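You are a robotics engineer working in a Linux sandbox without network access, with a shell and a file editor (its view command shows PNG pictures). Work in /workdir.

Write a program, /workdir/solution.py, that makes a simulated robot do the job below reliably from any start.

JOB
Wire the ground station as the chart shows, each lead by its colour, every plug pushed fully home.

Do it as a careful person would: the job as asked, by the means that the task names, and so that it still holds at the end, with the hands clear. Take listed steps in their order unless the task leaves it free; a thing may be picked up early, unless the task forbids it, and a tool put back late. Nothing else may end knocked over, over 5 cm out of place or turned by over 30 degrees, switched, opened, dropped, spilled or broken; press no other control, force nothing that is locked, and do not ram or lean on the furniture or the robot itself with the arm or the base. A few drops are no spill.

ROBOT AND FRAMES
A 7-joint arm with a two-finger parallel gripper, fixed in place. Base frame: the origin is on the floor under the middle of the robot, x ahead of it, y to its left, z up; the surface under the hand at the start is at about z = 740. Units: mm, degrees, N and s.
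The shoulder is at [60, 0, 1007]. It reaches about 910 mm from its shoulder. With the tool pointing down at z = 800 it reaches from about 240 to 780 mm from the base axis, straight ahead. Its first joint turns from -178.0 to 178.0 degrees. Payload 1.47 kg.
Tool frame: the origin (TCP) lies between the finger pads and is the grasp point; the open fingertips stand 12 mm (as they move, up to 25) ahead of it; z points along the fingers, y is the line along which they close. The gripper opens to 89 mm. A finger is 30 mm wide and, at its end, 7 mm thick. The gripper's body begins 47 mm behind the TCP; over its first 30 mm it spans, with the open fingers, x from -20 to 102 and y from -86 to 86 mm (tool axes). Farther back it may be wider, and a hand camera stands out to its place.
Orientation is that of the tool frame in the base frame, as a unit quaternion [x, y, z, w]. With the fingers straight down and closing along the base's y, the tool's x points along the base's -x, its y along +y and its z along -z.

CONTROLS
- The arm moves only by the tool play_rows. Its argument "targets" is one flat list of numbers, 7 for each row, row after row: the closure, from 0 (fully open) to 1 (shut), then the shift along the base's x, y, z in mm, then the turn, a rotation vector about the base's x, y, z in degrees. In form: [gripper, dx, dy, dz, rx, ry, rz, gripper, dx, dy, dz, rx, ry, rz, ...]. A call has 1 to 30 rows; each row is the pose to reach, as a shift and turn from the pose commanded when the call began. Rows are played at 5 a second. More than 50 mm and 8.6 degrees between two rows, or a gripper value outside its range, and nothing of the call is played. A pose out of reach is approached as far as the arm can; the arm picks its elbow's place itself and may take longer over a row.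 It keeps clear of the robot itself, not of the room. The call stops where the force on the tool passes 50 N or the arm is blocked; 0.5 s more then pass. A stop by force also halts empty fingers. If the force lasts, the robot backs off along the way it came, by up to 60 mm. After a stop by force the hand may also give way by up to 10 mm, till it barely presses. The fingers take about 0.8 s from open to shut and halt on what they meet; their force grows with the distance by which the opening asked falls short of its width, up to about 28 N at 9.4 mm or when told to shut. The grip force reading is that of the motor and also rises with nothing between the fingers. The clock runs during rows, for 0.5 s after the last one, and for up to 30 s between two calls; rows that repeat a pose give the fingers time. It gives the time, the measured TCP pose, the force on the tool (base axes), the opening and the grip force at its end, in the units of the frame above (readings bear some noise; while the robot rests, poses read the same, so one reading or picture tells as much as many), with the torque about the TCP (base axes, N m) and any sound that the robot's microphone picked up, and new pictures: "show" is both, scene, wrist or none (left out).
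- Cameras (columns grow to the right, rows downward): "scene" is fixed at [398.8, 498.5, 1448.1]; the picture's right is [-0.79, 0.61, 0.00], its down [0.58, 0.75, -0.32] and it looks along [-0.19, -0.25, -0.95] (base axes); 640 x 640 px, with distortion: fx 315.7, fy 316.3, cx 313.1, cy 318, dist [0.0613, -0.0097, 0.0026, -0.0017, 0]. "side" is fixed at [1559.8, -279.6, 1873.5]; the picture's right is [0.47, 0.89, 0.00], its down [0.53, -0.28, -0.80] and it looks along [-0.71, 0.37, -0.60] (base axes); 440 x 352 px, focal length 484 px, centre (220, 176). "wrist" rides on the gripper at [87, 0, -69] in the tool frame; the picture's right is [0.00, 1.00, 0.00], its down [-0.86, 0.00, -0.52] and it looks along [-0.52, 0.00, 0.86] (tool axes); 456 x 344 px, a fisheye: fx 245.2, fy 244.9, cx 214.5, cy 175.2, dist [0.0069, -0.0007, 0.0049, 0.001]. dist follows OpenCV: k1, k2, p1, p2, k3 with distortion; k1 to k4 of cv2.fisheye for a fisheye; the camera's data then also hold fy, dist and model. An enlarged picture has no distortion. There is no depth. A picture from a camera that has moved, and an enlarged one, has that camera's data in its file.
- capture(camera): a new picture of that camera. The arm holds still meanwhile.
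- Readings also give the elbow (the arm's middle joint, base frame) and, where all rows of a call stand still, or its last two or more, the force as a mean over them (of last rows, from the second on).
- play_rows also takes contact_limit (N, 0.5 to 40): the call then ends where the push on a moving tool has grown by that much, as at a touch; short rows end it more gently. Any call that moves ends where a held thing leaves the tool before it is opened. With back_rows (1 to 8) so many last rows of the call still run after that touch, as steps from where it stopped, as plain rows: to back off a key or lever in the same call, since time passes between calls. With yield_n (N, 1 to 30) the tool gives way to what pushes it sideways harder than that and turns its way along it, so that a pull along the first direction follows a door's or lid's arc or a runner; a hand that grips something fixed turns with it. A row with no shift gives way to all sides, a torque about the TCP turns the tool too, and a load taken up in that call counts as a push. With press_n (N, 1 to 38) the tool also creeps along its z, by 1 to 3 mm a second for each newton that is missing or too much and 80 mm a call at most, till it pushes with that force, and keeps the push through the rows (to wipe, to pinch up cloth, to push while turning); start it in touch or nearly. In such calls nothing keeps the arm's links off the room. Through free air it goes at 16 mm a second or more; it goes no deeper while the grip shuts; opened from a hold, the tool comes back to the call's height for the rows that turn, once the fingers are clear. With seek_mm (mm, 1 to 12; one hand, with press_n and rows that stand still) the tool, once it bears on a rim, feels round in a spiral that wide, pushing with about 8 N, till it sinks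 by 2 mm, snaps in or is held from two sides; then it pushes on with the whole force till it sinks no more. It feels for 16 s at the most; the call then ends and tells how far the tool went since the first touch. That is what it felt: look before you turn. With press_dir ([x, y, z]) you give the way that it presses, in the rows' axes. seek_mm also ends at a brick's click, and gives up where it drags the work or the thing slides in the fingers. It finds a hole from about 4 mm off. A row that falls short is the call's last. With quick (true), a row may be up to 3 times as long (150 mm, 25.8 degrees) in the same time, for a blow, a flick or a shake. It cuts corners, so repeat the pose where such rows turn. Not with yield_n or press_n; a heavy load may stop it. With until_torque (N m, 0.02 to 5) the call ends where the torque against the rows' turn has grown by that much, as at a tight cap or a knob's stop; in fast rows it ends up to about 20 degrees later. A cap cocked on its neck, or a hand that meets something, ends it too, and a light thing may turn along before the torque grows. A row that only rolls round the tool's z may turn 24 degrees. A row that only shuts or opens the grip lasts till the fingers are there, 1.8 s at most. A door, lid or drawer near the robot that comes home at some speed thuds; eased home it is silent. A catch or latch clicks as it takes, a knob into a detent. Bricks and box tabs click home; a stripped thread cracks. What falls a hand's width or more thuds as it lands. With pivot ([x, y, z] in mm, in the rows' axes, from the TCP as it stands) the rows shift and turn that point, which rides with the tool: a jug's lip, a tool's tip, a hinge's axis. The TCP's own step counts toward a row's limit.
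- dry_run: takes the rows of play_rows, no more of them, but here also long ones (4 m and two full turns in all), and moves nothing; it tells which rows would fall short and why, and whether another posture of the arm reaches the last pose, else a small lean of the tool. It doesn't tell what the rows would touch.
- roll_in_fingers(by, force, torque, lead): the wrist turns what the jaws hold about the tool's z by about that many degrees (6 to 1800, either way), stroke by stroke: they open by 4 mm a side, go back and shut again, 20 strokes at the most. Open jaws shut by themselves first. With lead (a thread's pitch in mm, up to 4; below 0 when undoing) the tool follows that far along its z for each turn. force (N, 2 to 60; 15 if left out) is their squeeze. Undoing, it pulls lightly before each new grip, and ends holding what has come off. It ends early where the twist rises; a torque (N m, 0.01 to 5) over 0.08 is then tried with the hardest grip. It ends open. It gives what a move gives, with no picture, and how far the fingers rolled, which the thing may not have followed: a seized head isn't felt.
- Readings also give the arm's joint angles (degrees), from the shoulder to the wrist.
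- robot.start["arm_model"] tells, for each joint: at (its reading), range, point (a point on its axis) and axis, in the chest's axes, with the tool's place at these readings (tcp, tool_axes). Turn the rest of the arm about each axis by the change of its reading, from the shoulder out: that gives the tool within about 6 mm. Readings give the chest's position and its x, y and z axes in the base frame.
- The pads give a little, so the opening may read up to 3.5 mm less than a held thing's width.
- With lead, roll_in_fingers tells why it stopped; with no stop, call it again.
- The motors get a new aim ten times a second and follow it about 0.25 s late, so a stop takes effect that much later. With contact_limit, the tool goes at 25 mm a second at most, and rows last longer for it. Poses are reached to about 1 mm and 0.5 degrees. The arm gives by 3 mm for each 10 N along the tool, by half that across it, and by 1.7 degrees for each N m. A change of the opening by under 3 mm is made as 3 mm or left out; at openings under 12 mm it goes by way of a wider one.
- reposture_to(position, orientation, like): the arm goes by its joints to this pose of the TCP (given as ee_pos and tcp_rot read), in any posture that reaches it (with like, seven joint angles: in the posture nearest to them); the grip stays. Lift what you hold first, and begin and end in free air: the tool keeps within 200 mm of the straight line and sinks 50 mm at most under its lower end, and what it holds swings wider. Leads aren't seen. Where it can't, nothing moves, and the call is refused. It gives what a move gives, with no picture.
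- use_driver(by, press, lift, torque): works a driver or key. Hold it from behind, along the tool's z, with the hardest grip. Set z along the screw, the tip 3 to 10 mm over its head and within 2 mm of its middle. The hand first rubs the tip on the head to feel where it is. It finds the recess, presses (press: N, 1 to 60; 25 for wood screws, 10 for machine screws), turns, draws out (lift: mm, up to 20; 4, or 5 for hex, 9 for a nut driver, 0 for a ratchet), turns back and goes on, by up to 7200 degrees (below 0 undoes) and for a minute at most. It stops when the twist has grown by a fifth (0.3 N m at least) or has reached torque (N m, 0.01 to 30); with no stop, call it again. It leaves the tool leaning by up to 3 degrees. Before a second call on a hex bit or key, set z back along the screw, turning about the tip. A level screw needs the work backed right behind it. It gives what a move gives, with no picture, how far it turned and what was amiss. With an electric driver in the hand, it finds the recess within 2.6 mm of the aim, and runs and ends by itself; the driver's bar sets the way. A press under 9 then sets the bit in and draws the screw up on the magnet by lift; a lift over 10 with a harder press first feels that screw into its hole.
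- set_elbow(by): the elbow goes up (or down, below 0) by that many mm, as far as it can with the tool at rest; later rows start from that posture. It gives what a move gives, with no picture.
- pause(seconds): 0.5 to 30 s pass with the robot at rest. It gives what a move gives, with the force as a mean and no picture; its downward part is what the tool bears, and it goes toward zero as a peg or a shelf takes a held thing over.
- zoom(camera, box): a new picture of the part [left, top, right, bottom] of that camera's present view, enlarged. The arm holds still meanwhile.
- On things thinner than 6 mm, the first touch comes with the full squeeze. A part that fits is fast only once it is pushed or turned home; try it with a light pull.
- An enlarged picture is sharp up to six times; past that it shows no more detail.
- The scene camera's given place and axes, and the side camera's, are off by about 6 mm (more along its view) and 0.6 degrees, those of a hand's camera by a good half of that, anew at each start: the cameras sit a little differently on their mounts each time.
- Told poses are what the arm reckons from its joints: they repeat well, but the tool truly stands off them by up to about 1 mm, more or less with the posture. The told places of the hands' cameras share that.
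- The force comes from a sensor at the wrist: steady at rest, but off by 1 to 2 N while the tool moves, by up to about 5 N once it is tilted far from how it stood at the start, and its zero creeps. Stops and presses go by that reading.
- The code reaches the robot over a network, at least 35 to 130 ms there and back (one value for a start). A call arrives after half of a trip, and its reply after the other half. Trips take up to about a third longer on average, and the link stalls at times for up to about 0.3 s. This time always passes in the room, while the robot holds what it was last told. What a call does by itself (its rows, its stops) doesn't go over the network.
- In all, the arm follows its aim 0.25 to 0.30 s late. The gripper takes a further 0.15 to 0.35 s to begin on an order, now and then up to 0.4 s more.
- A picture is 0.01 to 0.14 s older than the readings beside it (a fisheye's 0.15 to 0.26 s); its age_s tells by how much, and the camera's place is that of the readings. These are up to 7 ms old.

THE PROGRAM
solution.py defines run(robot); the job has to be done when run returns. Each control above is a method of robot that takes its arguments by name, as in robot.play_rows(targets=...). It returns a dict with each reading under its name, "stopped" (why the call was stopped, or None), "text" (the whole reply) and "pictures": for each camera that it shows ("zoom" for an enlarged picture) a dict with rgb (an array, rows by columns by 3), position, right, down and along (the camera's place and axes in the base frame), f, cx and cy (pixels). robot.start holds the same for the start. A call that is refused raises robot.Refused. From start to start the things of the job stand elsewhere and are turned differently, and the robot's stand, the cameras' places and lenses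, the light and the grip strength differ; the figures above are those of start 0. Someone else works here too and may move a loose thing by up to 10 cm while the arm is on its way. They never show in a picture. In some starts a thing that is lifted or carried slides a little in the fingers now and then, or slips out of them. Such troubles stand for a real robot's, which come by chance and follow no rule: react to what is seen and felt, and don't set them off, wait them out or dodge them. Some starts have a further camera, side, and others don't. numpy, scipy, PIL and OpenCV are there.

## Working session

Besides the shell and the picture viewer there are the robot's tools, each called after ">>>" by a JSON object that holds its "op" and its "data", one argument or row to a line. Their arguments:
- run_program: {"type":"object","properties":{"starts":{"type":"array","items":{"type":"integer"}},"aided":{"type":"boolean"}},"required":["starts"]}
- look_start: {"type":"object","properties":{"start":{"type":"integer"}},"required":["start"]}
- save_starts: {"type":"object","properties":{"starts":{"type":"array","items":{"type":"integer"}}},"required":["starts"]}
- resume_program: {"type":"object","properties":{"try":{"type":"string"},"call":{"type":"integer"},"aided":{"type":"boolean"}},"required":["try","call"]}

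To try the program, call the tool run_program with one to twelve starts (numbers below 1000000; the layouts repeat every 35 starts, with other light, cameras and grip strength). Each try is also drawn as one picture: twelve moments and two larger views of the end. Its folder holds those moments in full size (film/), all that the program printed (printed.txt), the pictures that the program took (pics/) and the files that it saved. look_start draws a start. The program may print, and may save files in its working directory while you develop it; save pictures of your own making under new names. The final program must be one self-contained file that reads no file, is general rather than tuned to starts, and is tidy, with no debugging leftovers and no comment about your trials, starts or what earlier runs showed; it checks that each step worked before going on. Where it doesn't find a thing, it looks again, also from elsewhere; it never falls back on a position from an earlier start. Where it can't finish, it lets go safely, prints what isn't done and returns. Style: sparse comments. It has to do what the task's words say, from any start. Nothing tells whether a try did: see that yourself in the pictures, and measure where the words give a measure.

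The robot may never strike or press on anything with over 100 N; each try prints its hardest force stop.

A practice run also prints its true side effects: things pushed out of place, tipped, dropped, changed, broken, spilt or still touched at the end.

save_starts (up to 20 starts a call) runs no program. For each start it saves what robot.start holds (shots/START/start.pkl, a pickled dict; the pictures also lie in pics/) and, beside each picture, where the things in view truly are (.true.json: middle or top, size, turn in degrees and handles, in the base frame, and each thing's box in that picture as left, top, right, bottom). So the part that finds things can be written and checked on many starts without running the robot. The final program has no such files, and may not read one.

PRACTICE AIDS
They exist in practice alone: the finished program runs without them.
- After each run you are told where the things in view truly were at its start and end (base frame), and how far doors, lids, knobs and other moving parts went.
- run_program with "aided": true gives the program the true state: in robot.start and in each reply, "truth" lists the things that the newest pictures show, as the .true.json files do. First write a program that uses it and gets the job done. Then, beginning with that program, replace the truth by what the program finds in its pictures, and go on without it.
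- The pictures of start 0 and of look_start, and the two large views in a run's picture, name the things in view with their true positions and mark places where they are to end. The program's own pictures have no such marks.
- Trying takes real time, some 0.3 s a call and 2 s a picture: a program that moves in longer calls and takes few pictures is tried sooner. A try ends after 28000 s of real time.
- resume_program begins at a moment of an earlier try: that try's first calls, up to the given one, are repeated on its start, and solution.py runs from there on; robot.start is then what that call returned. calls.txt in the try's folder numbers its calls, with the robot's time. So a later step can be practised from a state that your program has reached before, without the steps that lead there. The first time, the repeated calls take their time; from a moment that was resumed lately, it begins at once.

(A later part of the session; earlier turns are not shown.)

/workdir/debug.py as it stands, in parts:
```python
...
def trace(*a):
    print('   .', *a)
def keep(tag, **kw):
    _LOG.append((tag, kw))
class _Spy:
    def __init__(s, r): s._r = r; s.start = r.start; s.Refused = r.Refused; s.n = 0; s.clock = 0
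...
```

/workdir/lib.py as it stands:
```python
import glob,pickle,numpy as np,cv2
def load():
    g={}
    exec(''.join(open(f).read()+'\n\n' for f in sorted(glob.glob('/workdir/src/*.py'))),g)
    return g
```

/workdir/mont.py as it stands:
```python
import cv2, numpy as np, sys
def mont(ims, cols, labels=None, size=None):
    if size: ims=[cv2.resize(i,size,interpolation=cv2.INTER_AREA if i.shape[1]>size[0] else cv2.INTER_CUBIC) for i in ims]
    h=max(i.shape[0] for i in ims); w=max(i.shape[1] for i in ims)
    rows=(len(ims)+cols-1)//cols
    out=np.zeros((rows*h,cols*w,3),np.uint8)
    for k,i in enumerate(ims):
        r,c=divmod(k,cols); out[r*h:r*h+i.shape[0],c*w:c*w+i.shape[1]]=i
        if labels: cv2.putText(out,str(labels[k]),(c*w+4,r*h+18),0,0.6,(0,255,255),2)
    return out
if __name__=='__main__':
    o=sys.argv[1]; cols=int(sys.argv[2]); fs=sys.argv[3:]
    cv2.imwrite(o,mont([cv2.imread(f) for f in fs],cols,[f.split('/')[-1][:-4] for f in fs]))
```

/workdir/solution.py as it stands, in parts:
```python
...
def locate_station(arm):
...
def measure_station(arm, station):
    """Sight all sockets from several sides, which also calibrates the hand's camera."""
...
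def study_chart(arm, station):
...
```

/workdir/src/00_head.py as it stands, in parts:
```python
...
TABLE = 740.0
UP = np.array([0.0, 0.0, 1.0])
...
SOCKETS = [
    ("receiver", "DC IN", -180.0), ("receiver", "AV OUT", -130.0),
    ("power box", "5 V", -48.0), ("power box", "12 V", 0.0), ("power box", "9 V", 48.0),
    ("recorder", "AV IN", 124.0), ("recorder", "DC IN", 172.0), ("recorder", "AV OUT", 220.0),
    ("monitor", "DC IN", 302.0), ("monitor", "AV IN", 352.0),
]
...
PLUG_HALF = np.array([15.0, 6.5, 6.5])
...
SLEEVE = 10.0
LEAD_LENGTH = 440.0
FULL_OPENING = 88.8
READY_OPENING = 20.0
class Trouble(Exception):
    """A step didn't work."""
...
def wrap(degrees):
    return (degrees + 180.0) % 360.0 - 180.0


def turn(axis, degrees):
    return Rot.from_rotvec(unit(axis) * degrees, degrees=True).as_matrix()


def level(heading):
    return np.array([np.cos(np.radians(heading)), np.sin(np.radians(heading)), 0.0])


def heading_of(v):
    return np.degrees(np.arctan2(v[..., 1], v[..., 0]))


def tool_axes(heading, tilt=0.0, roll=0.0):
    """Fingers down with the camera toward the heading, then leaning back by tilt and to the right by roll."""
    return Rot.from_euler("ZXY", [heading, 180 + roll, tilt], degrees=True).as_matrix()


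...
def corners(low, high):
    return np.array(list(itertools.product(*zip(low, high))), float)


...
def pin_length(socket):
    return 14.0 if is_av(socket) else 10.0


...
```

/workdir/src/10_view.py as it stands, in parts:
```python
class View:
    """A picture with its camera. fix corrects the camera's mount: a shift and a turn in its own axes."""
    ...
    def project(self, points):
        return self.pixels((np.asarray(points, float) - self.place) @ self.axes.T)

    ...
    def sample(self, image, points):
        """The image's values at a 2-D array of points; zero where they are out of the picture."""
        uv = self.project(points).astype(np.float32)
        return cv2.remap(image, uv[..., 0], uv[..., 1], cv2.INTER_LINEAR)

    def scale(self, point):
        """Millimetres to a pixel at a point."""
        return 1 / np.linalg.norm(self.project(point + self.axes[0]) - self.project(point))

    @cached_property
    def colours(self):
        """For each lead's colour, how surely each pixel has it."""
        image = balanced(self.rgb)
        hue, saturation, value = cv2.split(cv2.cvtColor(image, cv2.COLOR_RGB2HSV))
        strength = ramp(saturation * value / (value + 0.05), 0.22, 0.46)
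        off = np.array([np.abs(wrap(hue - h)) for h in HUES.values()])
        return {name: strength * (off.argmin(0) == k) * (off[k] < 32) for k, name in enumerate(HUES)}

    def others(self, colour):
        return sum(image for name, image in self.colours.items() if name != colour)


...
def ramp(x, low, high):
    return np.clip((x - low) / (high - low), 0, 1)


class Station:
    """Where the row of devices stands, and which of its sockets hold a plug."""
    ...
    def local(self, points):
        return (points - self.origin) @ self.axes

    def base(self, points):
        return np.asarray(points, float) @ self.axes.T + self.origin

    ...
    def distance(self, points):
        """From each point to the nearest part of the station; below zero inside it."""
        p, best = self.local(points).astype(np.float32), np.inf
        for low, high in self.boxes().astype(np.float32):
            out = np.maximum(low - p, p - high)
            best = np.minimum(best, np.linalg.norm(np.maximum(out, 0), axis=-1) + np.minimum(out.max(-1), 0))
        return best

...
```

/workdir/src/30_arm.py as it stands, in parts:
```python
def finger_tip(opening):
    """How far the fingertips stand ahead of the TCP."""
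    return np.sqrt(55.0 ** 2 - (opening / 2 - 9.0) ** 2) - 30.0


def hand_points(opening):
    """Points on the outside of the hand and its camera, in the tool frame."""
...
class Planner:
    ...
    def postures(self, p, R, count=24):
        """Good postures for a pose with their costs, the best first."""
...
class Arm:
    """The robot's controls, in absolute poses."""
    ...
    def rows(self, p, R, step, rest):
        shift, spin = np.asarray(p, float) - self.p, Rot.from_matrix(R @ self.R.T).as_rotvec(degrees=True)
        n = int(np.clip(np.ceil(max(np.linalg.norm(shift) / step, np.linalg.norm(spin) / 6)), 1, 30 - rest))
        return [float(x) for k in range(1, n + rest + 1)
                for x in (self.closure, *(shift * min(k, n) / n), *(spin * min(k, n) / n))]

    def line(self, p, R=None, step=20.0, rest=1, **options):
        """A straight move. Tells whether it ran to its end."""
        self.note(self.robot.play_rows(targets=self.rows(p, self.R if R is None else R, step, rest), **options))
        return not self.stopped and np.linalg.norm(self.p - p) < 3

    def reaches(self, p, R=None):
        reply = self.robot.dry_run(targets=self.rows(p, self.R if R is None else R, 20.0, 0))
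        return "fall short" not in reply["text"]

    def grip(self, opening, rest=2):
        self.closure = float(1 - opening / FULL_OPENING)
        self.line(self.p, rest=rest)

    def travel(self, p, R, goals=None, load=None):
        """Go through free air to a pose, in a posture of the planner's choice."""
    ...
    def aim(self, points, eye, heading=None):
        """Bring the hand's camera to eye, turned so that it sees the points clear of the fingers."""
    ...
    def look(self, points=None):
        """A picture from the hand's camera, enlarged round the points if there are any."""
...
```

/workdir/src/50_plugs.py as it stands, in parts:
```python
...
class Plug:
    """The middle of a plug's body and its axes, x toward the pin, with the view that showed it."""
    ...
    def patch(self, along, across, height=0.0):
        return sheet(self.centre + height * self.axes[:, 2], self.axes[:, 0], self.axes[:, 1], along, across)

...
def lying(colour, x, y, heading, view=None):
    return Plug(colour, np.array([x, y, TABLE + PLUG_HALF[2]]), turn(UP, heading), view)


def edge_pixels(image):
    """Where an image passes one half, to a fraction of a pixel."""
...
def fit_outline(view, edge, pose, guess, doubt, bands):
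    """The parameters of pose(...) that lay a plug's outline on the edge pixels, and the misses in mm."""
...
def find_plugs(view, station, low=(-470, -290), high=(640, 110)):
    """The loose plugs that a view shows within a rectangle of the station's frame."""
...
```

```bash
cd /workdir && cat > src/60_grasp.py <<'E'
TILTS = (10, 19, 28, 36, 42, 48)
TIP, FINGER_HALF, TABLE_GAP = finger_tip(13.0), 15.0, 1.0
HOVER = 65.0


def in_hand(colour, x, z, tilt, y=0.0):
    """A held plug in the tool frame: it is level when the hand leans back by tilt."""
    return Plug(colour, np.array([x, y, z]), tool_axes(0, tilt).T)


def nominal_hold(colour, tilt):
    """The hold that leaves the front of the body free of the fingers."""
    held = in_hand(colour, -FINGER_HALF, TIP, tilt)
    ahead = 2 * FINGER_HALF * held.axes[0, 0] - PLUG_HALF[0] + 4.5
    return replace(held, centre=held.centre + held.axes @ [ahead, 0, PLUG_HALF[2] - TABLE_GAP])


def seat_pose(station, socket, held):
    """The tool's pose at which the held plug is home."""
    R = turn(UP, station.facing) @ held.axes.T
    return station.socket(socket) - PLUG_HALF[0] * station.inward - R @ held.centre, R


def fits(station, socket, held, margin):
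    """Whether the hand stays off the devices while it pushes this plug home."""
    p, R = seat_pose(station, socket, held)
    hand = hand_points(READY_OPENING)
    room = station.distance(p + hand @ R.T)
    return room.min() > min(margin, 2.5) and room[hand[:, 2] < -20].min() > margin


class Grasp:
    """A way to take a lying plug. Its turn against the fingers, if any, goes as they shut."""

    def __init__(self, plug, tilt, roll, skew, shift):
        self.plug, self.style = plug, (tilt, roll, skew, shift)
        self.held = nominal_hold(plug.colour, tilt)
        self.R = tool_axes(plug.heading + skew, tilt, roll)
        slope, askew = np.tan(np.radians(tilt)), np.radians(min(abs(skew), 180 - abs(skew)))
        front = 2 * FINGER_HALF * self.held.axes[0, 0]
        self.span = PLUG_HALF[0] - 4.5 - front + np.array([-12 * slope, min(12 / slope, front)])
        self.opening = 13 / np.cos(askew) + np.ptp(self.span) * np.tan(askew) + 6.5 + abs(roll) / 12
        self.middle = plug.centre + (self.span.mean() + shift) * plug.axes[:, 0]
        self.up = self.R @ self.held.axes[:, 2]
        self.p = self.middle - self.R @ (self.held.centre + self.span.mean() * self.held.axes[:, 0])
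        hand = hand_points(self.opening) @ self.R.T
        self.p += (TABLE + TABLE_GAP - self.p[2] - hand[:, 2].min()) / self.up[2] * self.up
        self.hand = self.p + hand

    @property
    def hover(self):
        return self.p + HOVER * self.up

    def clutter(self):
        """The area of other leads under the fingers and between them, in square centimetres."""
        half, others = np.ptp(self.span) / 2 + 1, self.plug.view.others(self.plug.colour)
        ground = lying(self.plug.colour, *self.middle[:2], self.plug.heading + self.style[2])
        across = np.arange(-self.opening / 2 - 7, self.opening / 2 + 7.5)
        seen = [self.plug.view.sample(others, ground.patch(np.arange(-half, half), across, height)) for height in (-4, 4)]
        return (np.mean(seen, 0) * (1 + ramp(np.abs(across), 12, 8))[:, None]).sum() / 100

    def room(self, station):
        return station.distance(self.hand + np.multiply.outer([0, 20, 45], self.up)[:, None]).min()


def plan_grasps(arm, plug, socket, failed=()):
    """Ways to take a plug with their costs, the best first. Those that don't suit the socket cost more."""
    station, options = arm.planner.station, []
    suited = [t for t in TILTS if fits(station, socket, nominal_hold(plug.colour, t), 6)]
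    for tilt, roll, skew, shift in itertools.product(TILTS, (0, 8, -8, 16, -16, 26, -26),
                                                     (0, 12, -12, 24, -24, 36, -36, 180), (0, 12, 22, -8)):
        rough = tilt not in suited or abs(roll) > 8 or abs(skew) > 24 or shift != 0
        cost = tilt / 30 + (roll / 9) ** 2 / 2 + (min(abs(skew), 180 - abs(skew)) / 14) ** 2 / 2 + abs(shift) / 20 + 4 * rough
        options.append((cost + 3 * sum(np.abs(np.subtract(f, (tilt, roll, skew, shift))).sum() < 15 for f in failed),
                        (tilt, roll, skew, shift)))
    ranked = []
    for cost, style in sorted(options):
        if ranked and cost >= ranked[0][0]:
            break
        grasp = Grasp(plug, *style)
        room = grasp.room(station)
        if room < 3:
            continue
        cost += ramp(room, 8, 3) + 4 * min(grasp.clutter(), 2.5)
        if ranked and cost >= ranked[0][0]:
            continue
        strains = [arm.planner.postures(p, grasp.R, 4)[1] for p in (grasp.p, grasp.hover)]
        if all(map(len, strains)):
            ranked = sorted(ranked + [(cost + max(s[0] for s in strains) / 3, grasp)], key=lambda o: o[0])
    return ranked


def measure_hold(arm, expected):
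    """The held plug in the tool frame, as the hand's camera shows it; None if the fingers don't hold it well."""
    if abs(arm.opening - 2 * PLUG_HALF[1]) > 1.2:
        return None
    frame = expected.centre + corners((-30, -14, -8), (30, 14, 8)) @ expected.axes.T
    view = arm.look(arm.p + frame @ arm.R.T)
    view.place, view.axes = (view.place - arm.p) @ arm.R, view.axes @ arm.R
    edge = edge_pixels(view.colours[expected.colour])
    fingers = view.project(np.array([[FINGER_HALF, 0, TIP], [FINGER_HALF, 4.5, TIP]]))
    edge = edge[(edge[:, 1] < fingers[0, 1]) | (np.abs(edge[:, 0] - fingers[0, 0]) < abs(fingers[1, 0] - fingers[0, 0]))]
    tilt = np.degrees(np.arctan2(expected.axes[2, 0], expected.axes[0, 0]))

    def pose(along, up, pitch, y):
        return in_hand(expected.colour, *(expected.centre + expected.axes @ [along, 0, up])[::2], tilt + pitch, y)

    x, misses = fit_outline(view, edge, pose, np.zeros(4), [3, 1, 3, 1], (8, 3, 1))
    trace("hold", x, len(misses), np.abs(misses).mean().round(2))
    keep("hold", view=view, expected=expected, x=x)
    return pose(*x) if len(misses) > 60 and np.median(np.abs(misses)) < 0.4 else None
E
cat > src/70_job.py <<'E'
class Carry:
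    """What a held plug allows on its way: no pull on a lead whose other end is plugged in, and no needless turns."""

    def __init__(self, arm, held, anchor):
        self.tail = held.centre - (PLUG_HALF[0] + SLEEVE) * held.axes[:, 0]
        self.anchor = anchor
        if anchor is not None:
            self.length = max(np.linalg.norm(arm.p + arm.R @ self.tail - anchor) + 6, LEAD_LENGTH - 40)

    def allows(self, tcp, R):
        tail = tcp + R @ self.tail
        swing = np.abs(wrap(np.diff(heading_of(R[..., 1]), axis=1))).sum(1)
        ok = (swing < 215) & (tail[..., 2].min(1) > np.minimum(tail[:, [0, -1], 2].min(1), TABLE + 55) - 12)
        if self.anchor is not None:
            ok &= np.linalg.norm(tail - self.anchor, axis=-1).max(1) < self.length
        return ok


class Job:
    def __init__(self, arm, station, pairs):
        self.arm, self.station, self.pairs = arm, station, pairs
        self.views, self.failures = [], []

    def open_sockets(self, colour):
        return [s for s in self.pairs[colour] if s not in self.station.filled]

    def anchor(self, colour):
        """Where the lead leaves its plugged end, if it has one."""
        for socket in set(self.pairs[colour]) & self.station.filled:
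            return self.station.socket(socket) - (2 * PLUG_HALF[0] + SLEEVE) * self.station.inward

    def survey(self):
        """The loose plugs, each from the view that is most nearly above it."""
        self.views = []
        for x in sorted((-150, 290), key=lambda x: abs(x - self.station.local(self.arm.p)[0])):
            self.arm.aim(self.station.base(corners((x - 200, -250, 0), (x + 200, -10, 0))),
                         self.station.base([x, -130, 340]), self.station.facing)
            self.views.append(self.arm.look())
        plugs = []
        for plug in sorted((p for view in self.views for p in find_plugs(view, self.station)),
                           key=lambda p: np.linalg.norm(p.centre - p.view.place)):
            same = [p for p in plugs if p.colour == plug.colour]
            if len(same) < len(self.open_sockets(plug.colour)) and all(np.linalg.norm(p.centre - plug.centre) > 25 for p in same):
                plugs.append(plug)
        return plugs

    def failed_at(self, plug):
        return [g.style for g in self.failures if g.plug.colour == plug.colour and np.linalg.norm(g.plug.centre - plug.centre) < 20]

    def choose(self, plugs):
        """The plug to take next, with its socket and grasp."""
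        options = []
        for plug in plugs:
            sockets = self.open_sockets(plug.colour)
            socket = sockets[-1 if plug.axes[:, 0] @ self.station.axes[:, 0] > 0 else 0]
            slack = sum(max(LEAD_LENGTH - np.linalg.norm(p.centre - self.station.socket(socket)), 0)
                        for p in plugs if p.colour == plug.colour and p is not plug)
            for cost, grasp in plan_grasps(self.arm, plug, socket, self.failed_at(plug))[:1]:
                options.append((cost + slack / 50 + 2 * (len(sockets) == 1) + len(self.failed_at(plug)), socket, grasp))
                trace("option", plug.colour, self.station.local(plug.centre)[:2].round(), round(wrap(plug.heading - self.station.facing)), socket, grasp.style, round(cost, 1), round(options[-1][0], 1))
        if not options:
            raise Trouble("no loose plug is in sight and in reach")
        return min(options, key=lambda o: o[0])[1:]

    def approach(self, grasp, socket):
        """Hover over the plug and look again, till the grasp is planned on what is there now."""
        arm = self.arm
        for _ in range(4):
            if np.linalg.norm(grasp.hover - arm.p) > 25 or angle_between(grasp.R, arm.R) > 14:
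                arm.travel(grasp.hover, grasp.R)
            old = grasp.plug
            view = arm.look(old.patch((-45, 45), (-45, 45)).reshape(-1, 3))
            middle = self.station.local(old.centre)[:2]
            plugs = [p for p in find_plugs(view, self.station, middle - 40, middle + 40) if p.colour == old.colour]
            if not plugs:
                raise Trouble(f"the {old.colour} plug is no longer there")
            plug = min(plugs, key=lambda p: np.linalg.norm(p.centre - old.centre))
            plans = plan_grasps(arm, plug, socket, self.failed_at(plug))
            if not plans:
                raise Trouble(f"the {old.colour} plug is out of reach")
            grasp = plans[0][1]
            trace("close", plug.colour, (plug.centre - old.centre) @ old.axes, round(wrap(plug.heading - old.heading), 1), grasp.style, round(plans[0][0], 1), "clutter", round(grasp.clutter(), 2))
            if np.linalg.norm(grasp.hover - arm.p) <= 25 and angle_between(grasp.R, arm.R) <= 14:
                break
        else:
            arm.travel(grasp.hover, grasp.R)
        return grasp

    def take(self, grasp):
        """Come down round the plug till the table is felt, shut, and lift."""
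        arm = self.arm
        arm.closure = 1 - grasp.opening / FULL_OPENING
        if not (arm.line(grasp.p + 40 * grasp.up, grasp.R) and arm.reaches(grasp.p - 3 * grasp.up, grasp.R)):
            raise Trouble("the arm doesn't reach the plug")
        arm.line(grasp.p + 18 * grasp.up, grasp.R, contact_limit=4)
        if not arm.stopped:
            arm.line(grasp.p - 4 * grasp.up, grasp.R, step=2.0, rest=0, contact_limit=3)
        high = (arm.p - grasp.p) @ grasp.up + TABLE_GAP
        trace("touch", round(high, 2))
        if high > 7:
            raise Trouble("something is in the way of the fingers")
        arm.line(arm.p + TABLE_GAP * grasp.up, grasp.R)
        arm.grip(0)
        if trace: measure_hold(arm, grasp.held)
        arm.line(arm.p + 50 * grasp.up, step=12)

    def lay_down(self, held):
        """Put the held plug on a free part of the table, where it can be taken well."""
        arm, station = self.arm, self.station
        now = Plug(held.colour, arm.p + arm.R @ held.centre, arm.R @ held.axes)
        anchor, options = self.anchor(held.colour), []
        here = station.local(now.centre)
        for x, y, swing in itertools.product(here[0] + np.arange(-120, 121, 15), range(-205, -80, 10), (0, 25, -25)):
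            plug = lying(held.colour, *station.base([x, y, 0])[:2], now.heading + swing)
            if not -330 < x < 470 or anchor is not None and np.linalg.norm(plug.centre - anchor) > LEAD_LENGTH:
                continue
            view = min(self.views, key=lambda v: np.linalg.norm(v.place - plug.centre))
            clutter = view.sample(view.others(held.colour), plug.patch(np.arange(-32, 30, 2), np.arange(-24, 25, 2), -4)).sum() / 25
            far = max(np.linalg.norm(plug.centre - arm.planner.kin.shoulder) - 680, 0)
            options.append((3 * clutter + np.linalg.norm((plug.centre - now.centre)[:2]) / 50 + abs(swing) / 25 + far / 30, plug))
        for _, plug in sorted(options, key=lambda o: o[0])[:30]:
            R = plug.axes @ held.axes.T
            p = plug.centre - R @ held.centre
            if station.distance(p + arm.planner.hand @ R.T).min() < 12 or not len(arm.planner.postures(p, R, 2)[0]):
                continue
            try:
                arm.travel(p + 45 * UP, R, load=Carry(arm, held, anchor))
            except Trouble:
                continue
            trace("lay down at", station.local(plug.centre))
            break
        self.let_go()

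    def let_go(self):
        """Lower the hand till it touches, open it and rise."""
        arm = self.arm
        lowest = (arm.p + hand_points(arm.opening) @ arm.R.T)[:, 2].min() - TABLE
        arm.line(arm.p - (lowest + 2) * UP, step=5, rest=0, contact_limit=2.5)
        arm.line(arm.p + 1.5 * UP)
        self.withdraw()

    def withdraw(self, away=np.zeros(3)):
        self.arm.grip(READY_OPENING + 2, rest=3)
        self.arm.line(self.arm.p + 20 * UP + 0.2 * away, step=10, rest=0)
        self.arm.line(self.arm.p + 45 * UP + 0.8 * away)

    def push_home(self, socket, held):
        arm, inward = self.arm, self.station.inward
        seat, R = seat_pose(self.station, socket, held)
        pin = pin_length(socket)
        arm.line(seat - (pin + 10) * inward + 6 * UP, R, step=10, rest=0, contact_limit=6)
        for offset in SEARCH:
            start = seat - (pin + 3) * inward + self.station.axes @ [offset[0], 0, offset[1]]
            arm.line(start, R, step=5, rest=3)
            zero = arm.force
            arm.sounds = ""
            arm.line(start + 8 * inward, R, step=1.5, rest=0, contact_limit=4)
            for _ in range(25):
                force = (arm.force - zero) @ self.station.axes
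                left = (seat - arm.p) @ inward
                trace("push", offset, "left %.1f" % left, force, (arm.p - seat) @ self.station.axes, arm.sounds)
                if "snap" in arm.sounds or -force[1] > 42 or left < -5 or (left > pin - 2.5 and -force[1] > 9):
                    break
                arm.nudge(self.station.axes @ [0.06 * force[0], 2.0, 0.06 * force[2]])
            if left < pin - 2.5:
                break
        home = "snap" in arm.sounds
        if home:
            arm.nudge(1.0 * inward)
        arm.nudge(0.13 * (arm.force - zero))
        if not home:
            arm.line(seat - (pin + 10) * inward, R, step=3)
            arm.line(arm.p - 20 * inward + 30 * UP)
        return home

    def connect(self, socket, grasp):
        arm, station = self.arm, self.station
        self.take(grasp)
        held = measure_hold(arm, grasp.held) if abs(grasp.style[2]) < 90 else None
        if held and fits(station, socket, held, 1.5):
            seat, R = seat_pose(station, socket, held)
            arm.travel(seat - (pin_length(socket) + 30) * station.inward + 30 * UP, R, load=Carry(arm, held, self.anchor(held.colour)))
            held = measure_hold(arm, held)
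            if held and fits(station, socket, held, 1.5) and self.push_home(socket, held):
                station.filled.add(socket)
                self.withdraw(-25 * station.inward)
                return True
        if arm.opening > 3:
            self.lay_down(held or grasp.held)
        return False

    def wire(self):
        for _ in range(30):
            if len(self.station.filled) == len(SOCKETS):
                return
            grasp = None
            try:
                socket, grasp = self.choose(self.survey())
                trace("=== next", grasp.plug.colour, socket)
                grasp = self.approach(grasp, socket)
                if self.connect(socket, grasp):
                    continue
            except Trouble as trouble:
                trace("TROUBLE", trouble)
                if self.arm.closure == 1:
                    self.let_go()
                else:
                    self.arm.line(self.arm.p + 50 * UP)
            self.arm.grip(READY_OPENING)
            self.failures += [grasp] if grasp else []


SEARCH = [(0, 0), (0, 1.8), (0, -1.8), (1.8, 0), (-1.8, 0), (0, 3.6), (0, -3.6), (1.8, 2), (-1.8, 2), (1.8, -2), (-1.8, -2)]


def run(robot):
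    arm = Arm(robot)
    arm.grip(READY_OPENING)
    station = measure_station(arm, locate_station(arm))
    job = Job(arm, station, study_chart(arm, station))
    job.wire()
    job.survey()
    print("filled", sorted(station.filled))
E
python3 - <<'E'
s=open('src/00_head.py').read()
s=s.replace('''def level(heading):''','''def angle_between(A, B):
    return np.degrees(Rot.from_matrix(A @ B.T).magnitude())


def level(heading):''')
open('src/00_head.py','w').write(s)
s=open('src/30_arm.py').read()
s=s.replace('''    def reaches(self''','''    def nudge(self, shift):
        """A short step, after which the force is read at rest."""
        self.line(self.p + shift, rest=3)

    def reaches(self''')
s=s.replace('''        return [float(x) for k in range(1, n + rest + 1)''','''        return [float(x) for k in range(1, n + rest + 1)''')
open('src/30_arm.py','w').write(s)
s=open('src/10_view.py').read()
s=s.replace('''        return sum(image for name, image in self.colours.items() if name != colour)
''','''        return self.coloured - self.colours[colour]
''').replace('''    def others(self''','''    @cached_property
    def coloured(self):
        return sum(self.colours.values())

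    def others(self''')
open('src/10_view.py','w').write(s)
s=open('debug.py').read()
s=s.replace('''def keep(tag, **kw):
''','''def keep(tag, **kw):
    kw = {k: ({a: b for a, b in vars(v).items() if a in ('centre', 'axes', 'colour', 'place')} if isinstance(v, (View, Plug)) else v) for k, v in kw.items()}
''')
open('debug.py','w').write(s)
E
cat > build.sh <<'E'
#!/bin/bash
cd /workdir
python3 - "$@" <<'P'
import glob,sys
parts=[open(f).read().strip('\n') for f in sorted(glob.glob('src/*.py'))]+[open(f).read().strip('\n') for f in sys.argv[1:]]
open('solution.py','w').write('\n\n\n'.join(parts)+'\n')
P
python3 -m py_compile solution.py && wc -l solution.py
E
chmod +x build.sh; ./build.sh debug.py
cat > tmp/t2.py <<'E'
import sys,time; sys.path.insert(0,'/workdir')
from lib import *; from mont import mont; from layouts import layout
G=load(); G['trace']=print
globals().update({k:v for k,v in G.items() if not k.startswith('__')})
np.set_printoptions(precision=2,suppress=True)
class Rb:
    def __init__(s,n): s.start=pickle.load(open(f'shots/{n}/start.pkl','rb'))
pairs={'red':[0,3],'orange':[4,8],'yellow':[1,5],'blue':[2,6],'purple':[7,9]}
for s in (0,4,18):
    L=pickle.load(open(f'runs/009_start{s}/log.pkl','rb'))
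    arm=Arm(Rb(s)); e=L[-1][1]; st=Station(*e['station'][:3]); arm.planner.station=st
    if s==0:
        for k in range(10): print(k,[t for t in TILTS if fits(st,k,nominal_hold('red',t),6)])
    it=iter(L[-2:]); arm.aim=lambda *a:None; arm.look=lambda:(lambda e:View(e['pic'],e['fix']))(next(it)[1])
    job=Job(arm,st,pairs); t0=time.time(); ps=job.survey(); job.choose(ps); print(time.time()-t0)
E
python3 tmp/t2.py
```

```text
1171 solution.py
0 [28, 36, 42, 48]
1 [10, 19, 28, 36, 42, 48]
2 [10, 19, 28, 36, 42, 48]
3 [10, 19, 28, 36, 42, 48]
4 [10, 19, 28, 36, 42, 48]
5 [10, 19, 28, 36, 42, 48]
6 [10, 19, 28, 36, 42, 48]
7 [10, 19, 28, 36, 42, 48]
8 [48]
9 [48]
option yellow [-213. -183.] 86 1 (10, 0, 0, 0) 0.3 0.3
option purple [290. -51.] -85 9 (48, 8, 12, 0) 3.8 3.8
option yellow [ 270. -216.] -94 5 (10, 0, 0, 0) 0.4 1.5
option blue [ 190. -135.] -88 6 (10, 0, 0, 0) 0.4 0.4
option purple [-193.  -39.] 90 7 (28, -8, -24, 0) 3.4 10.3
option orange [-59. -75.] 92 4 (10, 0, 0, 0) 4.4 5.4
option red [195. -39.] -83 3 (10, 8, 12, 0) 5.6 8.5
option blue [-294. -152.] 93 2 (10, 0, 0, 0) 0.4 3.7
option red [-288.  -75.] 93 0 (28, 0, 0, 0) 1.0 2.2
option orange [425. -77.] -92 8 (48, 0, 0, 0) 2.0 3.4
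1.0306651592254639
option purple [-214. -148.] 86 7 (10, 0, 0, 0) 0.7 7.9
option red [ 272. -198.] -89 3 (10, 0, 0, 0) 0.3 3.3
option purple [247. -68.] -109 9 (10, 0, 0, 12) 5.1 5.1
option yellow [ -69. -157.] 89 1 (10, 0, 0, 0) 1.4 1.4
option red [-211. -201.] 91 0 (28, 0, 0, 0) 1.2 1.2
option blue [ 177. -128.] -103 6 (10, 0, 0, 0) 0.3 0.3
option orange [-80. -31.] 87 4 (19, 16, 180, 0) 6.7 8.3
option yellow [ 415. -163.] -91 5 (10, 0, 0, 0) 0.4 4.1
option orange [403. -54.] -93 8 (48, 8, 12, 0) 3.1 4.3
option blue [-294.  -27.] 75 2 (10, 0, 0, 0) 0.3 3.9
1.0133609771728516
option orange [-172. -163.] 88 4 (10, 0, 0, 0) 1.7 3.9
option purple [257. -79.] -90 9 (48, 0, 0, 0) 1.8 1.8
option orange [ 314. -189.] -92 8 (48, 0, 0, 0) 1.7 1.7
option purple [-230.  -91.] 98 7 (10, 0, 0, 0) 0.7 7.6
option red [ 246. -219.] -94 3 (10, 0, 0, 0) 0.3 3.2
option red [-239. -175.] 86 0 (28, 0, 0, 0) 1.0 1.0
option yellow [ -47. -155.] 94 1 (36, 0, 0, 0) 4.5 4.5
option yellow [ 441. -134.] -86 5 (10, 0, 0, 0) 0.5 4.6
option blue [147. -46.] -83 6 (10, 8, 0, 0) 0.9 0.9
option blue [-335. -124.] 97 2 (10, 0, 0, 0) 0.5 5.2
0.9735538959503174
```

>>> {"op": "run_program", "data": {
  "starts": [0,4,18],
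  "aided": true
}}

```text
start 0: the program crashed; ended at 164 s after 141 calls; force stops 0; side effects: none; picture: runs/010_start0/film.png
truly, at the start (base frame, mm): red lead middle [265.0, 430.0, 743.0]; red plug middle [23.0, 415.0, 746.0], turned 94.0 degrees; red plug middle [507.0, 450.0, 747.0], turned -83.0 degrees; yellow lead middle [339.0, 290.0, 743.0]; yellow plug middle [94.0, 307.0, 746.0], turned 86.0 degrees; yellow plug middle [583.0, 273.0, 746.0], turned -94.0 degrees; blue lead middle [259.0, 346.0, 743.0]; blue plug middle [17.0, 338.0, 746.0], turned 92.0 degrees; blue plug middle [502.0, 354.0, 746.0], turned -88.0 degrees; orange lead middle [493.0, 418.0, 743.0]; orange plug middle [250.0, 415.0, 746.0], turned 93.0 degrees; orange plug middle [735.0, 412.0, 746.0], turned -92.0 degrees; purple lead middle [359.0, 443.0, 743.0]; purple plug middle [114.0, 450.0, 746.0], turned 89.0 degrees; purple plug middle [603.0, 438.0, 746.0], turned -85.0 degrees
truly, at the end (base frame, mm): red lead middle [265.0, 430.0, 743.0]; red plug middle [23.0, 415.0, 746.0], turned 94.0 degrees; red plug middle [507.0, 450.0, 747.0], turned -83.0 degrees; yellow lead middle [339.0, 290.0, 743.0]; yellow plug middle [94.0, 307.0, 746.0], turned 86.0 degrees; yellow plug middle [583.0, 273.0, 746.0], turned -94.0 degrees; blue lead middle [259.0, 346.0, 743.0]; blue plug middle [17.0, 338.0, 746.0], turned 92.0 degrees; blue plug middle [502.0, 354.0, 746.0], turned -88.0 degrees; orange lead middle [493.0, 418.0, 743.0]; orange plug middle [250.0, 415.0, 746.0], turned 93.0 degrees; orange plug middle [735.0, 412.0, 746.0], turned -92.0 degrees; purple lead middle [359.0, 443.0, 743.0]; purple plug middle [114.0, 450.0, 746.0],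 turned 89.0 degrees; purple plug middle [603.0, 438.0, 746.0], turned -85.0 degrees
q 3  
   . TROUBLE no place to look from
      #118 139s rows [158.1, 285.4, 1046.2] [-0.2, -0.1, -0.1] 19.9   
      #119 140s rows [158.1, 285.4, 1046.0] [-0.39, -0.05, -0.1] 19.9   
      #120 141s rp [158.0, 286.0, 996.3] [  -4  -26   52  126 -150  -66  125] dq 3  
   . TROUBLE no place to look from
      #122 144s rows [158.2, 285.7, 1046.5] [-0.3, 0.0, 0.1] 19.9   
      #123 145s rows [158.2, 285.7, 1046.4] [-0.39, -0.06, 0.01] 19.9   
      #124 146s rp [158.7, 285.7, 996.0] [  -3  -25   52  126 -150  -66  125] dq 3  
   . TROUBLE no place to look from
      #126 148s rows [158.2, 285.2, 1045.9] [-0.2, -0.3, -0.2] 20.3   
      #127 149s rows [158.2, 285.2, 1045.7] [-0.18, -0.21, -0.12] 20.3   
      #128 150s rp [157.9, 285.9, 995.8] [  -3  -25   52  126 -150  -66  125] dq 3  
   . TROUBLE no place to look from
      #130 152s rows [158.1, 285.4, 1046.4] [0.0, -0.1, 0.1] 19.9   
      #131 154s rows [158.1, 285.4, 1046.2] [-0.08, 0.05, -0.07] 19.9   
      #132 155s rp [158.0, 285.6, 996.5] [  -3  -25   52  126 -150  -66  125] dq 3  
   . TROUBLE no place to look from
      #134 157s rows [157.9, 285.2, 1046.2] [-0.4, 0.1, -0.3] 19.9   
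      #135 158s rows [157.8, 285.2, 1046.0] [-0.39, 0.03, -0.11] 19.9   
      #136 159s rp [157.8, 285.5, 996.2] [  -3  -25   52  126 -151  -66  126] dq 3  
   . TROUBLE no place to look from
      #138 161s rows [158.5, 285.1, 1046.2] [0.2, -0.2, 0.0] 19.9   
      #139 162s rows [158.4, 285.1, 1046.0] [0.18, -0.12, -0.08] 19.9   
      #140 164s rp [158.1, 285.6, 996.6] [  -3  -25   51  126 -151  -66  126] dq 2  
real 129 s, cpu 25 s, sim 164 s
Traceback (most recent call last):
  File "solution.py", line 1168, in run
    try: _run(spy)
         ~~~~^^^^^
  File "solution.py", line 1129, in run
    job.survey()
    ~~~~~~~~~~^^
  File "solution.py", line 943, in survey
    self.arm.aim(self.station.base(corners((x - 200, -250, 0), (x + 200, -10, 0))),
    ~~~~~~~~~~~~^^^^^^^^^^^^^^^^^^^^^^^^^^^^^^^^^^^^^^^^^^^^^^^^^^^^^^^^^^^^^^^^^^^
  File "solution.py", line 516, in aim
    raise Trouble("no place to look from")
<run_path>.Trouble: no place to look from

start 4: the program crashed; ended at 59 s after 37 calls; force stops 0; side effects: gs blue lead b is still touched; picture: runs/010_start4/film.png
truly, at the start (base frame, mm): red lead middle [240.0, -141.0, 743.0]; red plug middle [239.0, 102.0, 746.0], turned 0.0 degrees; red plug middle [241.0, -383.0, 746.0], turned -180.0 degrees; yellow lead middle [280.0, -283.0, 743.0]; yellow plug middle [283.0, -38.0, 746.0], turned -1.0 degrees; yellow plug middle [276.0, -528.0, 746.0], turned 179.0 degrees; blue lead middle [368.0, -54.0, 743.0]; blue plug middle [413.0, 184.0, 746.0], turned -13.0 degrees; blue plug middle [311.0, -290.0, 746.0], turned 167.0 degrees; orange lead middle [397.0, -271.0, 743.0]; orange plug middle [409.0, -29.0, 746.0], turned -3.0 degrees; orange plug middle [385.0, -514.0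, 746.0], turned 177.0 degrees; purple lead middle [338.0, -127.0, 744.0]; purple plug middle [293.0, 108.0, 746.0], turned -4.0 degrees; purple plug middle [370.0, -361.0, 746.0], turned 166.0 degrees
truly, at the end (base frame, mm): red lead middle [240.0, -141.0, 743.0]; red plug middle [239.0, 102.0, 746.0], turned 0.0 degrees; red plug middle [241.0, -383.0, 746.0], turned -180.0 degrees; yellow lead middle [280.0, -283.0, 743.0]; yellow plug middle [283.0, -38.0, 746.0], turned -1.0 degrees; yellow plug middle [276.0, -528.0, 746.0], turned 179.0 degrees; blue lead middle [341.0, -97.0, 753.0]; blue plug middle [403.0, 133.0, 746.0], turned -19.0 degrees; blue plug middle [379.0, -280.0, 794.0], turned -90.0 degrees; orange lead middle [397.0, -271.0, 743.0]; orange plug middle [409.0, -29.0, 746.0], turned -3.0 degrees; orange plug middle [385.0, -514.0, 746.0], turned 177.0 degrees; purple lead middle [325.0, -132.0, 744.0]; purple plug middle [292.0, 109.0, 746.0], turned -2.0 degrees; purple plug middle [375.0, -371.0, 746.0], turned -174.0 degrees
    return trf_no_bounds(
        fun, jac, x0, f0, J0, ftol, xtol, gtol, max_nfev, x_scale,
        loss_function, tr_solver, tr_options, verbose, callback=callback)
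    f_new = fun(x_new)
    self._update_fun()
    ~~~~~~~~~~~~~~~~^^
    self.f = self.fun_wrapped(xp_copy(self.x))
             ~~~~~~~~~~~~~~~~^^^^^^^^^^^^^^^^^
    return np.atleast_1d(self.fun(x))
                         ~~~~~~~~^^^
    return self.f(x, *self.args, **self.kwargs)
           ~~~~~~^^^^^^^^^^^^^^^^^^^^^^^^^^^^^^
  File "solution.py", line 748, in <lambda>
    x = least_squares(lambda x: np.r_[pose(*x).outside(view, near) / (band / 4), (x - guess) / doubt], x,
                                      ~~~~~~~~~~~~~~~~^^^^^^^^^^^^
  File "solution.py", line 721, in outside
    sides = ConvexHull(view.project(self.centre + BODY @ self.axes.T)).equations
            ~~~~~~~~~~^^^^^^^^^^^^^^^^^^^^^^^^^^^^^^^^^^^^^^^^^^^^^^^^
  File "scipy/spatial/_qhull.pyx", line 2492, in scipy.spatial._qhull.ConvexHull.__init__
  File "scipy/spatial/_qhull.pyx", line 356, in scipy.spatial._qhull._Qhull.__init__
scipy.spatial._qhull.QhullError: QH6013 qhull input error: input is less than 2-dimensional since all points have the same x coordinate 1625

While executing:  | qhull i Qt
Options selected for Qhull 2020.2.r 2020/08/31:
  run-id 437200416  incidence  Qtriangulate  _pre-merge  _zero-centrum
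  _max-width 2.8e+03  Error-roundoff 1.4e-12  _one-merge 7e-12
  _near-inside 3.5e-11  Visible-distance 2.8e-12  U-max-coplanar 2.8e-12
  Width-outside 5.6e-12  _wide-facet 1.7e-11  _maxoutside 8.3e-12

start 18: the program crashed; ended at 54 s after 37 calls; force stops 0; side effects: gs blue lead b is still touched; picture: runs/010_start18/film.png
truly, at the start (base frame, mm): red lead middle [167.0, 392.0, 743.0]; red plug middle [-75.0, 413.0, 746.0], turned 85.0 degrees; red plug middle [409.0, 371.0, 746.0], turned -95.0 degrees; yellow lead middle [358.0, 445.0, 743.0]; yellow plug middle [114.0, 434.0, 746.0], turned 93.0 degrees; yellow plug middle [603.0, 457.0, 746.0], turned -87.0 degrees; blue lead middle [70.0, 506.0, 743.0]; blue plug middle [-169.0, 464.0, 746.0], turned 97.0 degrees; blue plug middle [309.0, 542.0, 746.0], turned -81.0 degrees; orange lead middle [233.0, 413.0, 743.0]; orange plug middle [-9.0, 425.0, 746.0], turned 87.0 degrees; orange plug middle [476.0, 401.0, 746.0], turned -93.0 degrees; purple lead middle [176.0, 506.0, 744.0]; purple plug middle [-68.0, 497.0, 746.0], turned 99.0 degrees; purple plug middle [421.0, 510.0, 746.0], turned -88.0 degrees
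truly, at the end (base frame, mm): red lead middle [167.0, 392.0, 743.0]; red plug middle [-75.0, 413.0, 746.0], turned 85.0 degrees; red plug middle [409.0, 371.0, 746.0], turned -95.0 degrees; yellow lead middle [358.0, 445.0, 743.0]; yellow plug middle [114.0, 434.0, 746.0], turned 93.0 degrees; yellow plug middle [603.0, 457.0, 746.0], turned -87.0 degrees; blue lead middle [141.0, 475.0, 756.0]; blue plug middle [-98.0, 477.0, 746.0], turned 95.0 degrees; blue plug middle [332.0, 529.0, 793.0], turned -1.0 degrees; orange lead middle [233.0, 413.0, 743.0]; orange plug middle [-9.0, 425.0, 746.0], turned 87.0 degrees; orange plug middle [476.0, 401.0, 746.0], turned -93.0 degrees; purple lead middle [177.0, 496.0, 743.0]; purple plug middle [-67.0, 492.0, 747.0], turned 81.0 degrees; purple plug middle [421.0, 510.0, 746.0], turned -88.0 degrees
    return trf_no_bounds(
        fun, jac, x0, f0, J0, ftol, xtol, gtol, max_nfev, x_scale,
        loss_function, tr_solver, tr_options, verbose, callback=callback)
    f_new = fun(x_new)
    self._update_fun()
    ~~~~~~~~~~~~~~~~^^
    self.f = self.fun_wrapped(xp_copy(self.x))
             ~~~~~~~~~~~~~~~~^^^^^^^^^^^^^^^^^
    return np.atleast_1d(self.fun(x))
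                         ~~~~~~~~^^^
    return self.f(x, *self.args, **self.kwargs)
           ~~~~~~^^^^^^^^^^^^^^^^^^^^^^^^^^^^^^
  File "solution.py", line 748, in <lambda>
    x = least_squares(lambda x: np.r_[pose(*x).outside(view, near) / (band / 4), (x - guess) / doubt], x,
                                      ~~~~~~~~~~~~~~~~^^^^^^^^^^^^
  File "solution.py", line 721, in outside
    sides = ConvexHull(view.project(self.centre + BODY @ self.axes.T)).equations
            ~~~~~~~~~~^^^^^^^^^^^^^^^^^^^^^^^^^^^^^^^^^^^^^^^^^^^^^^^^
  File "scipy/spatial/_qhull.pyx", line 2492, in scipy.spatial._qhull.ConvexHull.__init__
  File "scipy/spatial/_qhull.pyx", line 356, in scipy.spatial._qhull._Qhull.__init__
scipy.spatial._qhull.QhullError: QH6013 qhull input error: input is less than 2-dimensional since all points have the same x coordinate 1627

While executing:  | qhull i Qt
Options selected for Qhull 2020.2.r 2020/08/31:
  run-id 437133188  incidence  Qtriangulate  _pre-merge  _zero-centrum
  _max-width 2.8e+03  Error-roundoff 1.4e-12  _one-merge 7e-12
  _near-inside 3.5e-11  Visible-distance 2.8e-12  U-max-coplanar 2.8e-12
  Width-outside 5.6e-12  _wide-facet 1.7e-11  _maxoutside 8.4e-12
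```

```bash
cd /workdir && grep -v "^ *File\|^    [a-z~^]" runs/010_start4/printed.txt | sed -n 12,60p | cut -c1-170; ls runs/010_start4/pics/*.png | tail -4; python3 mont.py tmp/m.png 4 $(ls runs/010_start4/pics/*.png | tail -4) $(ls runs/010_start18/pics/*.png | tail -4)
```

```text
   . option red [ 273. -197.] -89 3 (10, 0, 0, 0) 0.3 3.3
   . option purple [-214. -146.] 91 7 (10, 0, 0, 0) 0.6 7.8
   . option purple [248. -67.] -108 9 (10, 0, 0, 12) 5.1 5.1
   . option yellow [ -69. -156.] 89 1 (10, 0, 0, 0) 1.2 1.2
   . option red [-211. -200.] 92 0 (28, 0, 0, 0) 1.2 1.2
   . option blue [ 178. -127.] -102 6 (10, 0, 0, 0) 0.3 0.3
   . option orange [-80. -30.] 88 4 (19, 16, 180, 0) 6.7 8.3
   . option yellow [ 416. -162.] -90 5 (10, 0, 0, 0) 0.4 4.2
   . option orange [404. -53.] -93 8 (48, 8, 12, 0) 3.3 4.4
   . option blue [-294.  -26.] 74 2 (10, 0, 0, 0) 0.3 3.9
   . === next blue 6
      #25 45s rp [313.1, -279.4, 833.7] [-49  -7   4 151 -16  31  71] dq 5  
   . close blue [ 1.92 -1.49  0.  ] -0.3 (10, 0, 0, 0) 0.3 clutter 0.0
      #27 46s rows [312.1, -281.5, 808.0] [0.0, -0.1, 0.2] 19.6   
      #29 48s rows [311.0, -280.3, 785.9] [0.0, -0.3, 0.2] 19.6   
      #30 50s rows [311.5, -280.9, 767.4] [0.0, 0.0, 0.6] 19.6 stopped in row 11: the force on the tool changed by as much   
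   . touch 0.18
      #31 52s rows [311.2, -280.9, 768.6] [0.0, 0.0, 0.0] 19.6   
      #32 53s rows [311.2, -280.9, 768.6] [0.05, -0.05, 0.04] 13.1   
   . hold [ 5.18 14.18  4.51  1.31] 213 0.47
      #34 55s rows [311.8, -281.3, 818.4] [0.0, -0.1, 0.0] 13.1   
   . hold [ 5.29 15.21  0.55  1.55] 206 0.45
      #36 59s rp [369.9, -280.3, 816.3] [-39   2  -4 146  17  26 -58] dq 10  
solution.py:148: RuntimeWarning: divide by zero encountered in scalar divide
  return 1 / np.linalg.norm(self.project(point + self.axes[0]) - self.project(point))
real 62 s, cpu 12 s, sim 59 s
Traceback (most recent call last):
scipy.spatial._qhull.QhullError: QH6013 qhull input error: input is less than 2-dimensional since all points have the same x coordinate 1625

While executing:  | qhull i Qt
Options selected for Qhull 2020.2.r 2020/08/31:
  run-id 437200416  incidence  Qtriangulate  _pre-merge  _zero-centrum
  _max-width 2.8e+03  Error-roundoff 1.4e-12  _one-merge 7e-12
  _near-inside 3.5e-11  Visible-distance 2.8e-12  U-max-coplanar 2.8e-12
runs/010_start4/pics/031_zoom.png
runs/010_start4/pics/039_zoom.png
runs/010_start4/pics/041_zoom.png
runs/010_start4/pics/044_zoom.png
```

View /workdir/tmp/m.png

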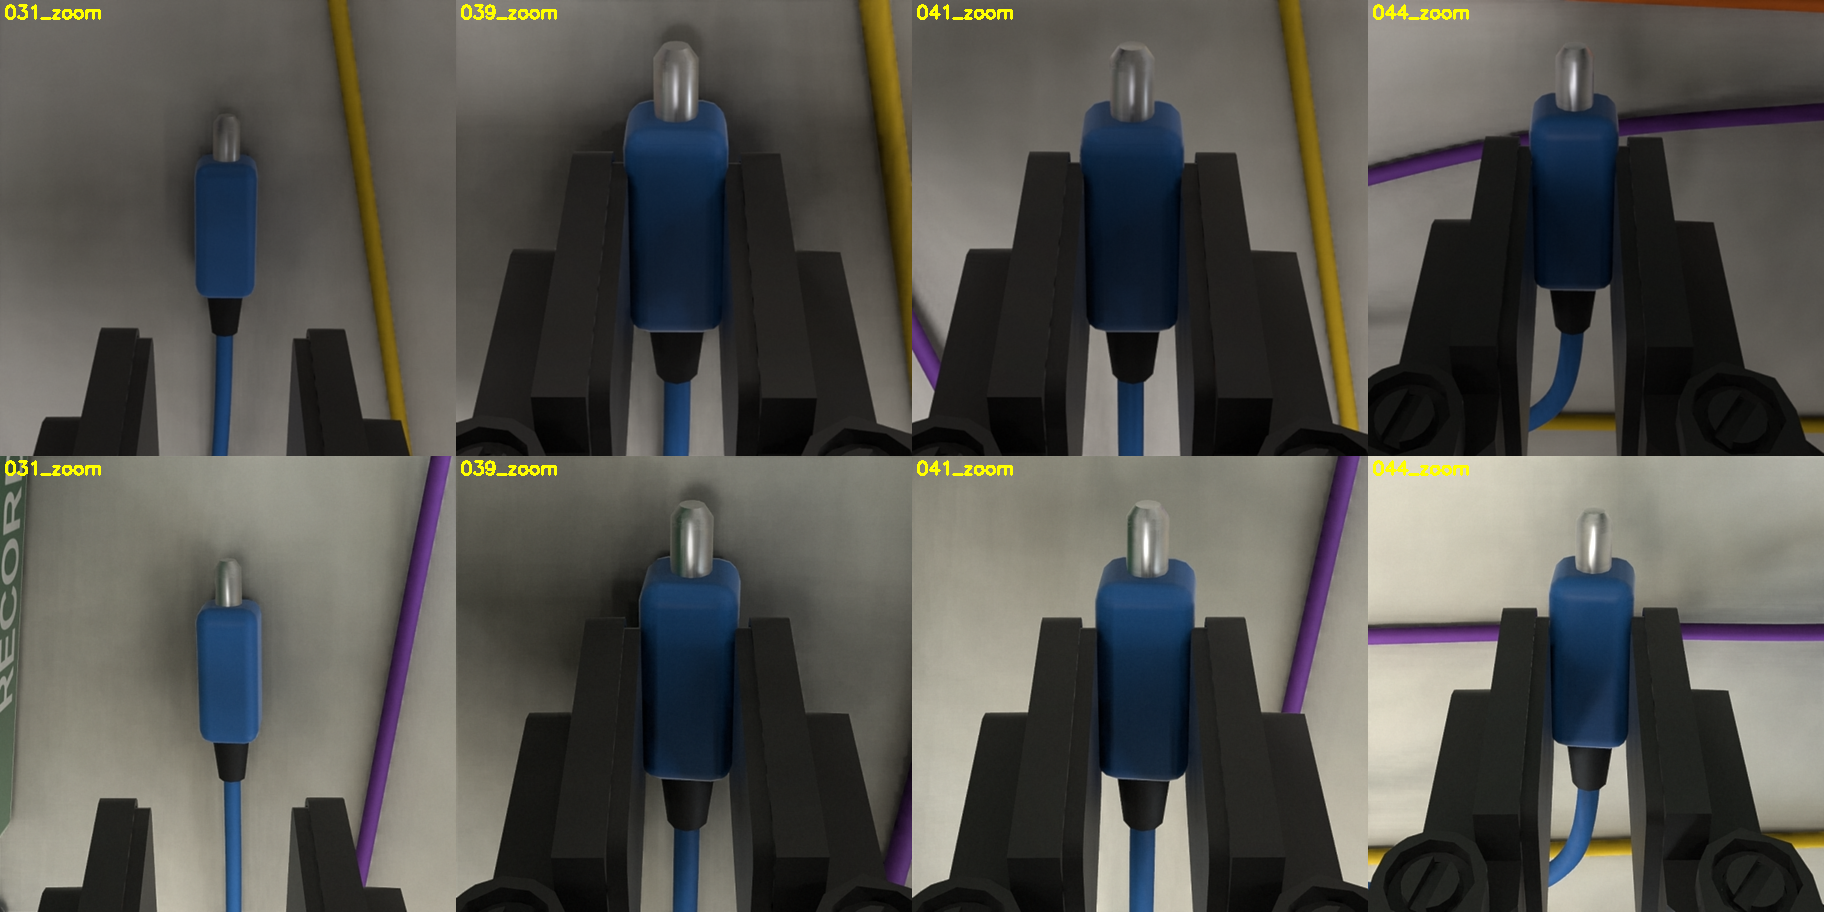

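```bash
cd /workdir && cat > tmp/t3.py <<'E'
import sys,time; sys.path.insert(0,'/workdir')
from lib import *; from mont import mont
G=load(); G['trace']=print
globals().update({k:v for k,v in G.items() if not k.startswith('__')})
np.set_printoptions(precision=2,suppress=True)
ims=[]
for s in (4,18):
    L=[e for t,e in pickle.load(open(f'runs/010_start{s}/log.pkl','rb')) if t=='pic']
    for e in L[-3:]:
        v=View(e['pic'],e['fix']); v.place, v.axes = (v.place - e['p']) @ e['R'], v.axes @ e['R']
        print(v.place,v.focal,v.centre,e['fix'])
        h=nominal_hold('blue',10); im=cv2.resize(v.rgb[...,::-1],None,fx=2,fy=2)
        hull=cv2.convexHull((v.project(h.centre+BODY@h.axes.T)*2+.5).astype(np.int32)); cv2.polylines(im,[hull],True,(0,255,0),1)
        for p in edge_pixels(v.colours['blue']): im[int(p[1]*2+.5),int(p[0]*2+.5)]=(0,0,255)
        for y in (-6.5,6.5,-13.5,13.5): cv2.circle(im,tuple((v.project([15,y,TIP])*2).astype(int)),3,(0,255,255),1)
        ims.append(im[40:800,200:700])
cv2.imwrite('tmp/m.png',mont(ims,3))
E
python3 tmp/t3.py
```

```text
[ 85.32   1.37 -70.41] [919. 919.] [225.8  65. ] [ 1.22  2.13 -0.32 -0.01 -0.    0.16]
[ 85.29   1.41 -70.79] [919. 919.] [225.8  65. ] [ 1.22  2.13 -0.32 -0.01 -0.    0.16]
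[ 84.87   1.51 -70.5 ] [785.8 785.8] [210.2  62.1] [ 1.22  2.13 -0.32 -0.01 -0.    0.16]
[ 87.75  -0.44 -72.65] [911.3 911.3] [225.9  68.3] [-0.56  1.08 -3.07  0.11  0.07  0.14]
[ 87.58  -0.51 -72.66] [911.3 911.3] [225.9  68.3] [-0.56  1.08 -3.07  0.11  0.07  0.14]
[ 87.57  -0.21 -72.52] [783. 783.] [217.3  71.8] [-0.56  1.08 -3.07  0.11  0.07  0.14]
```

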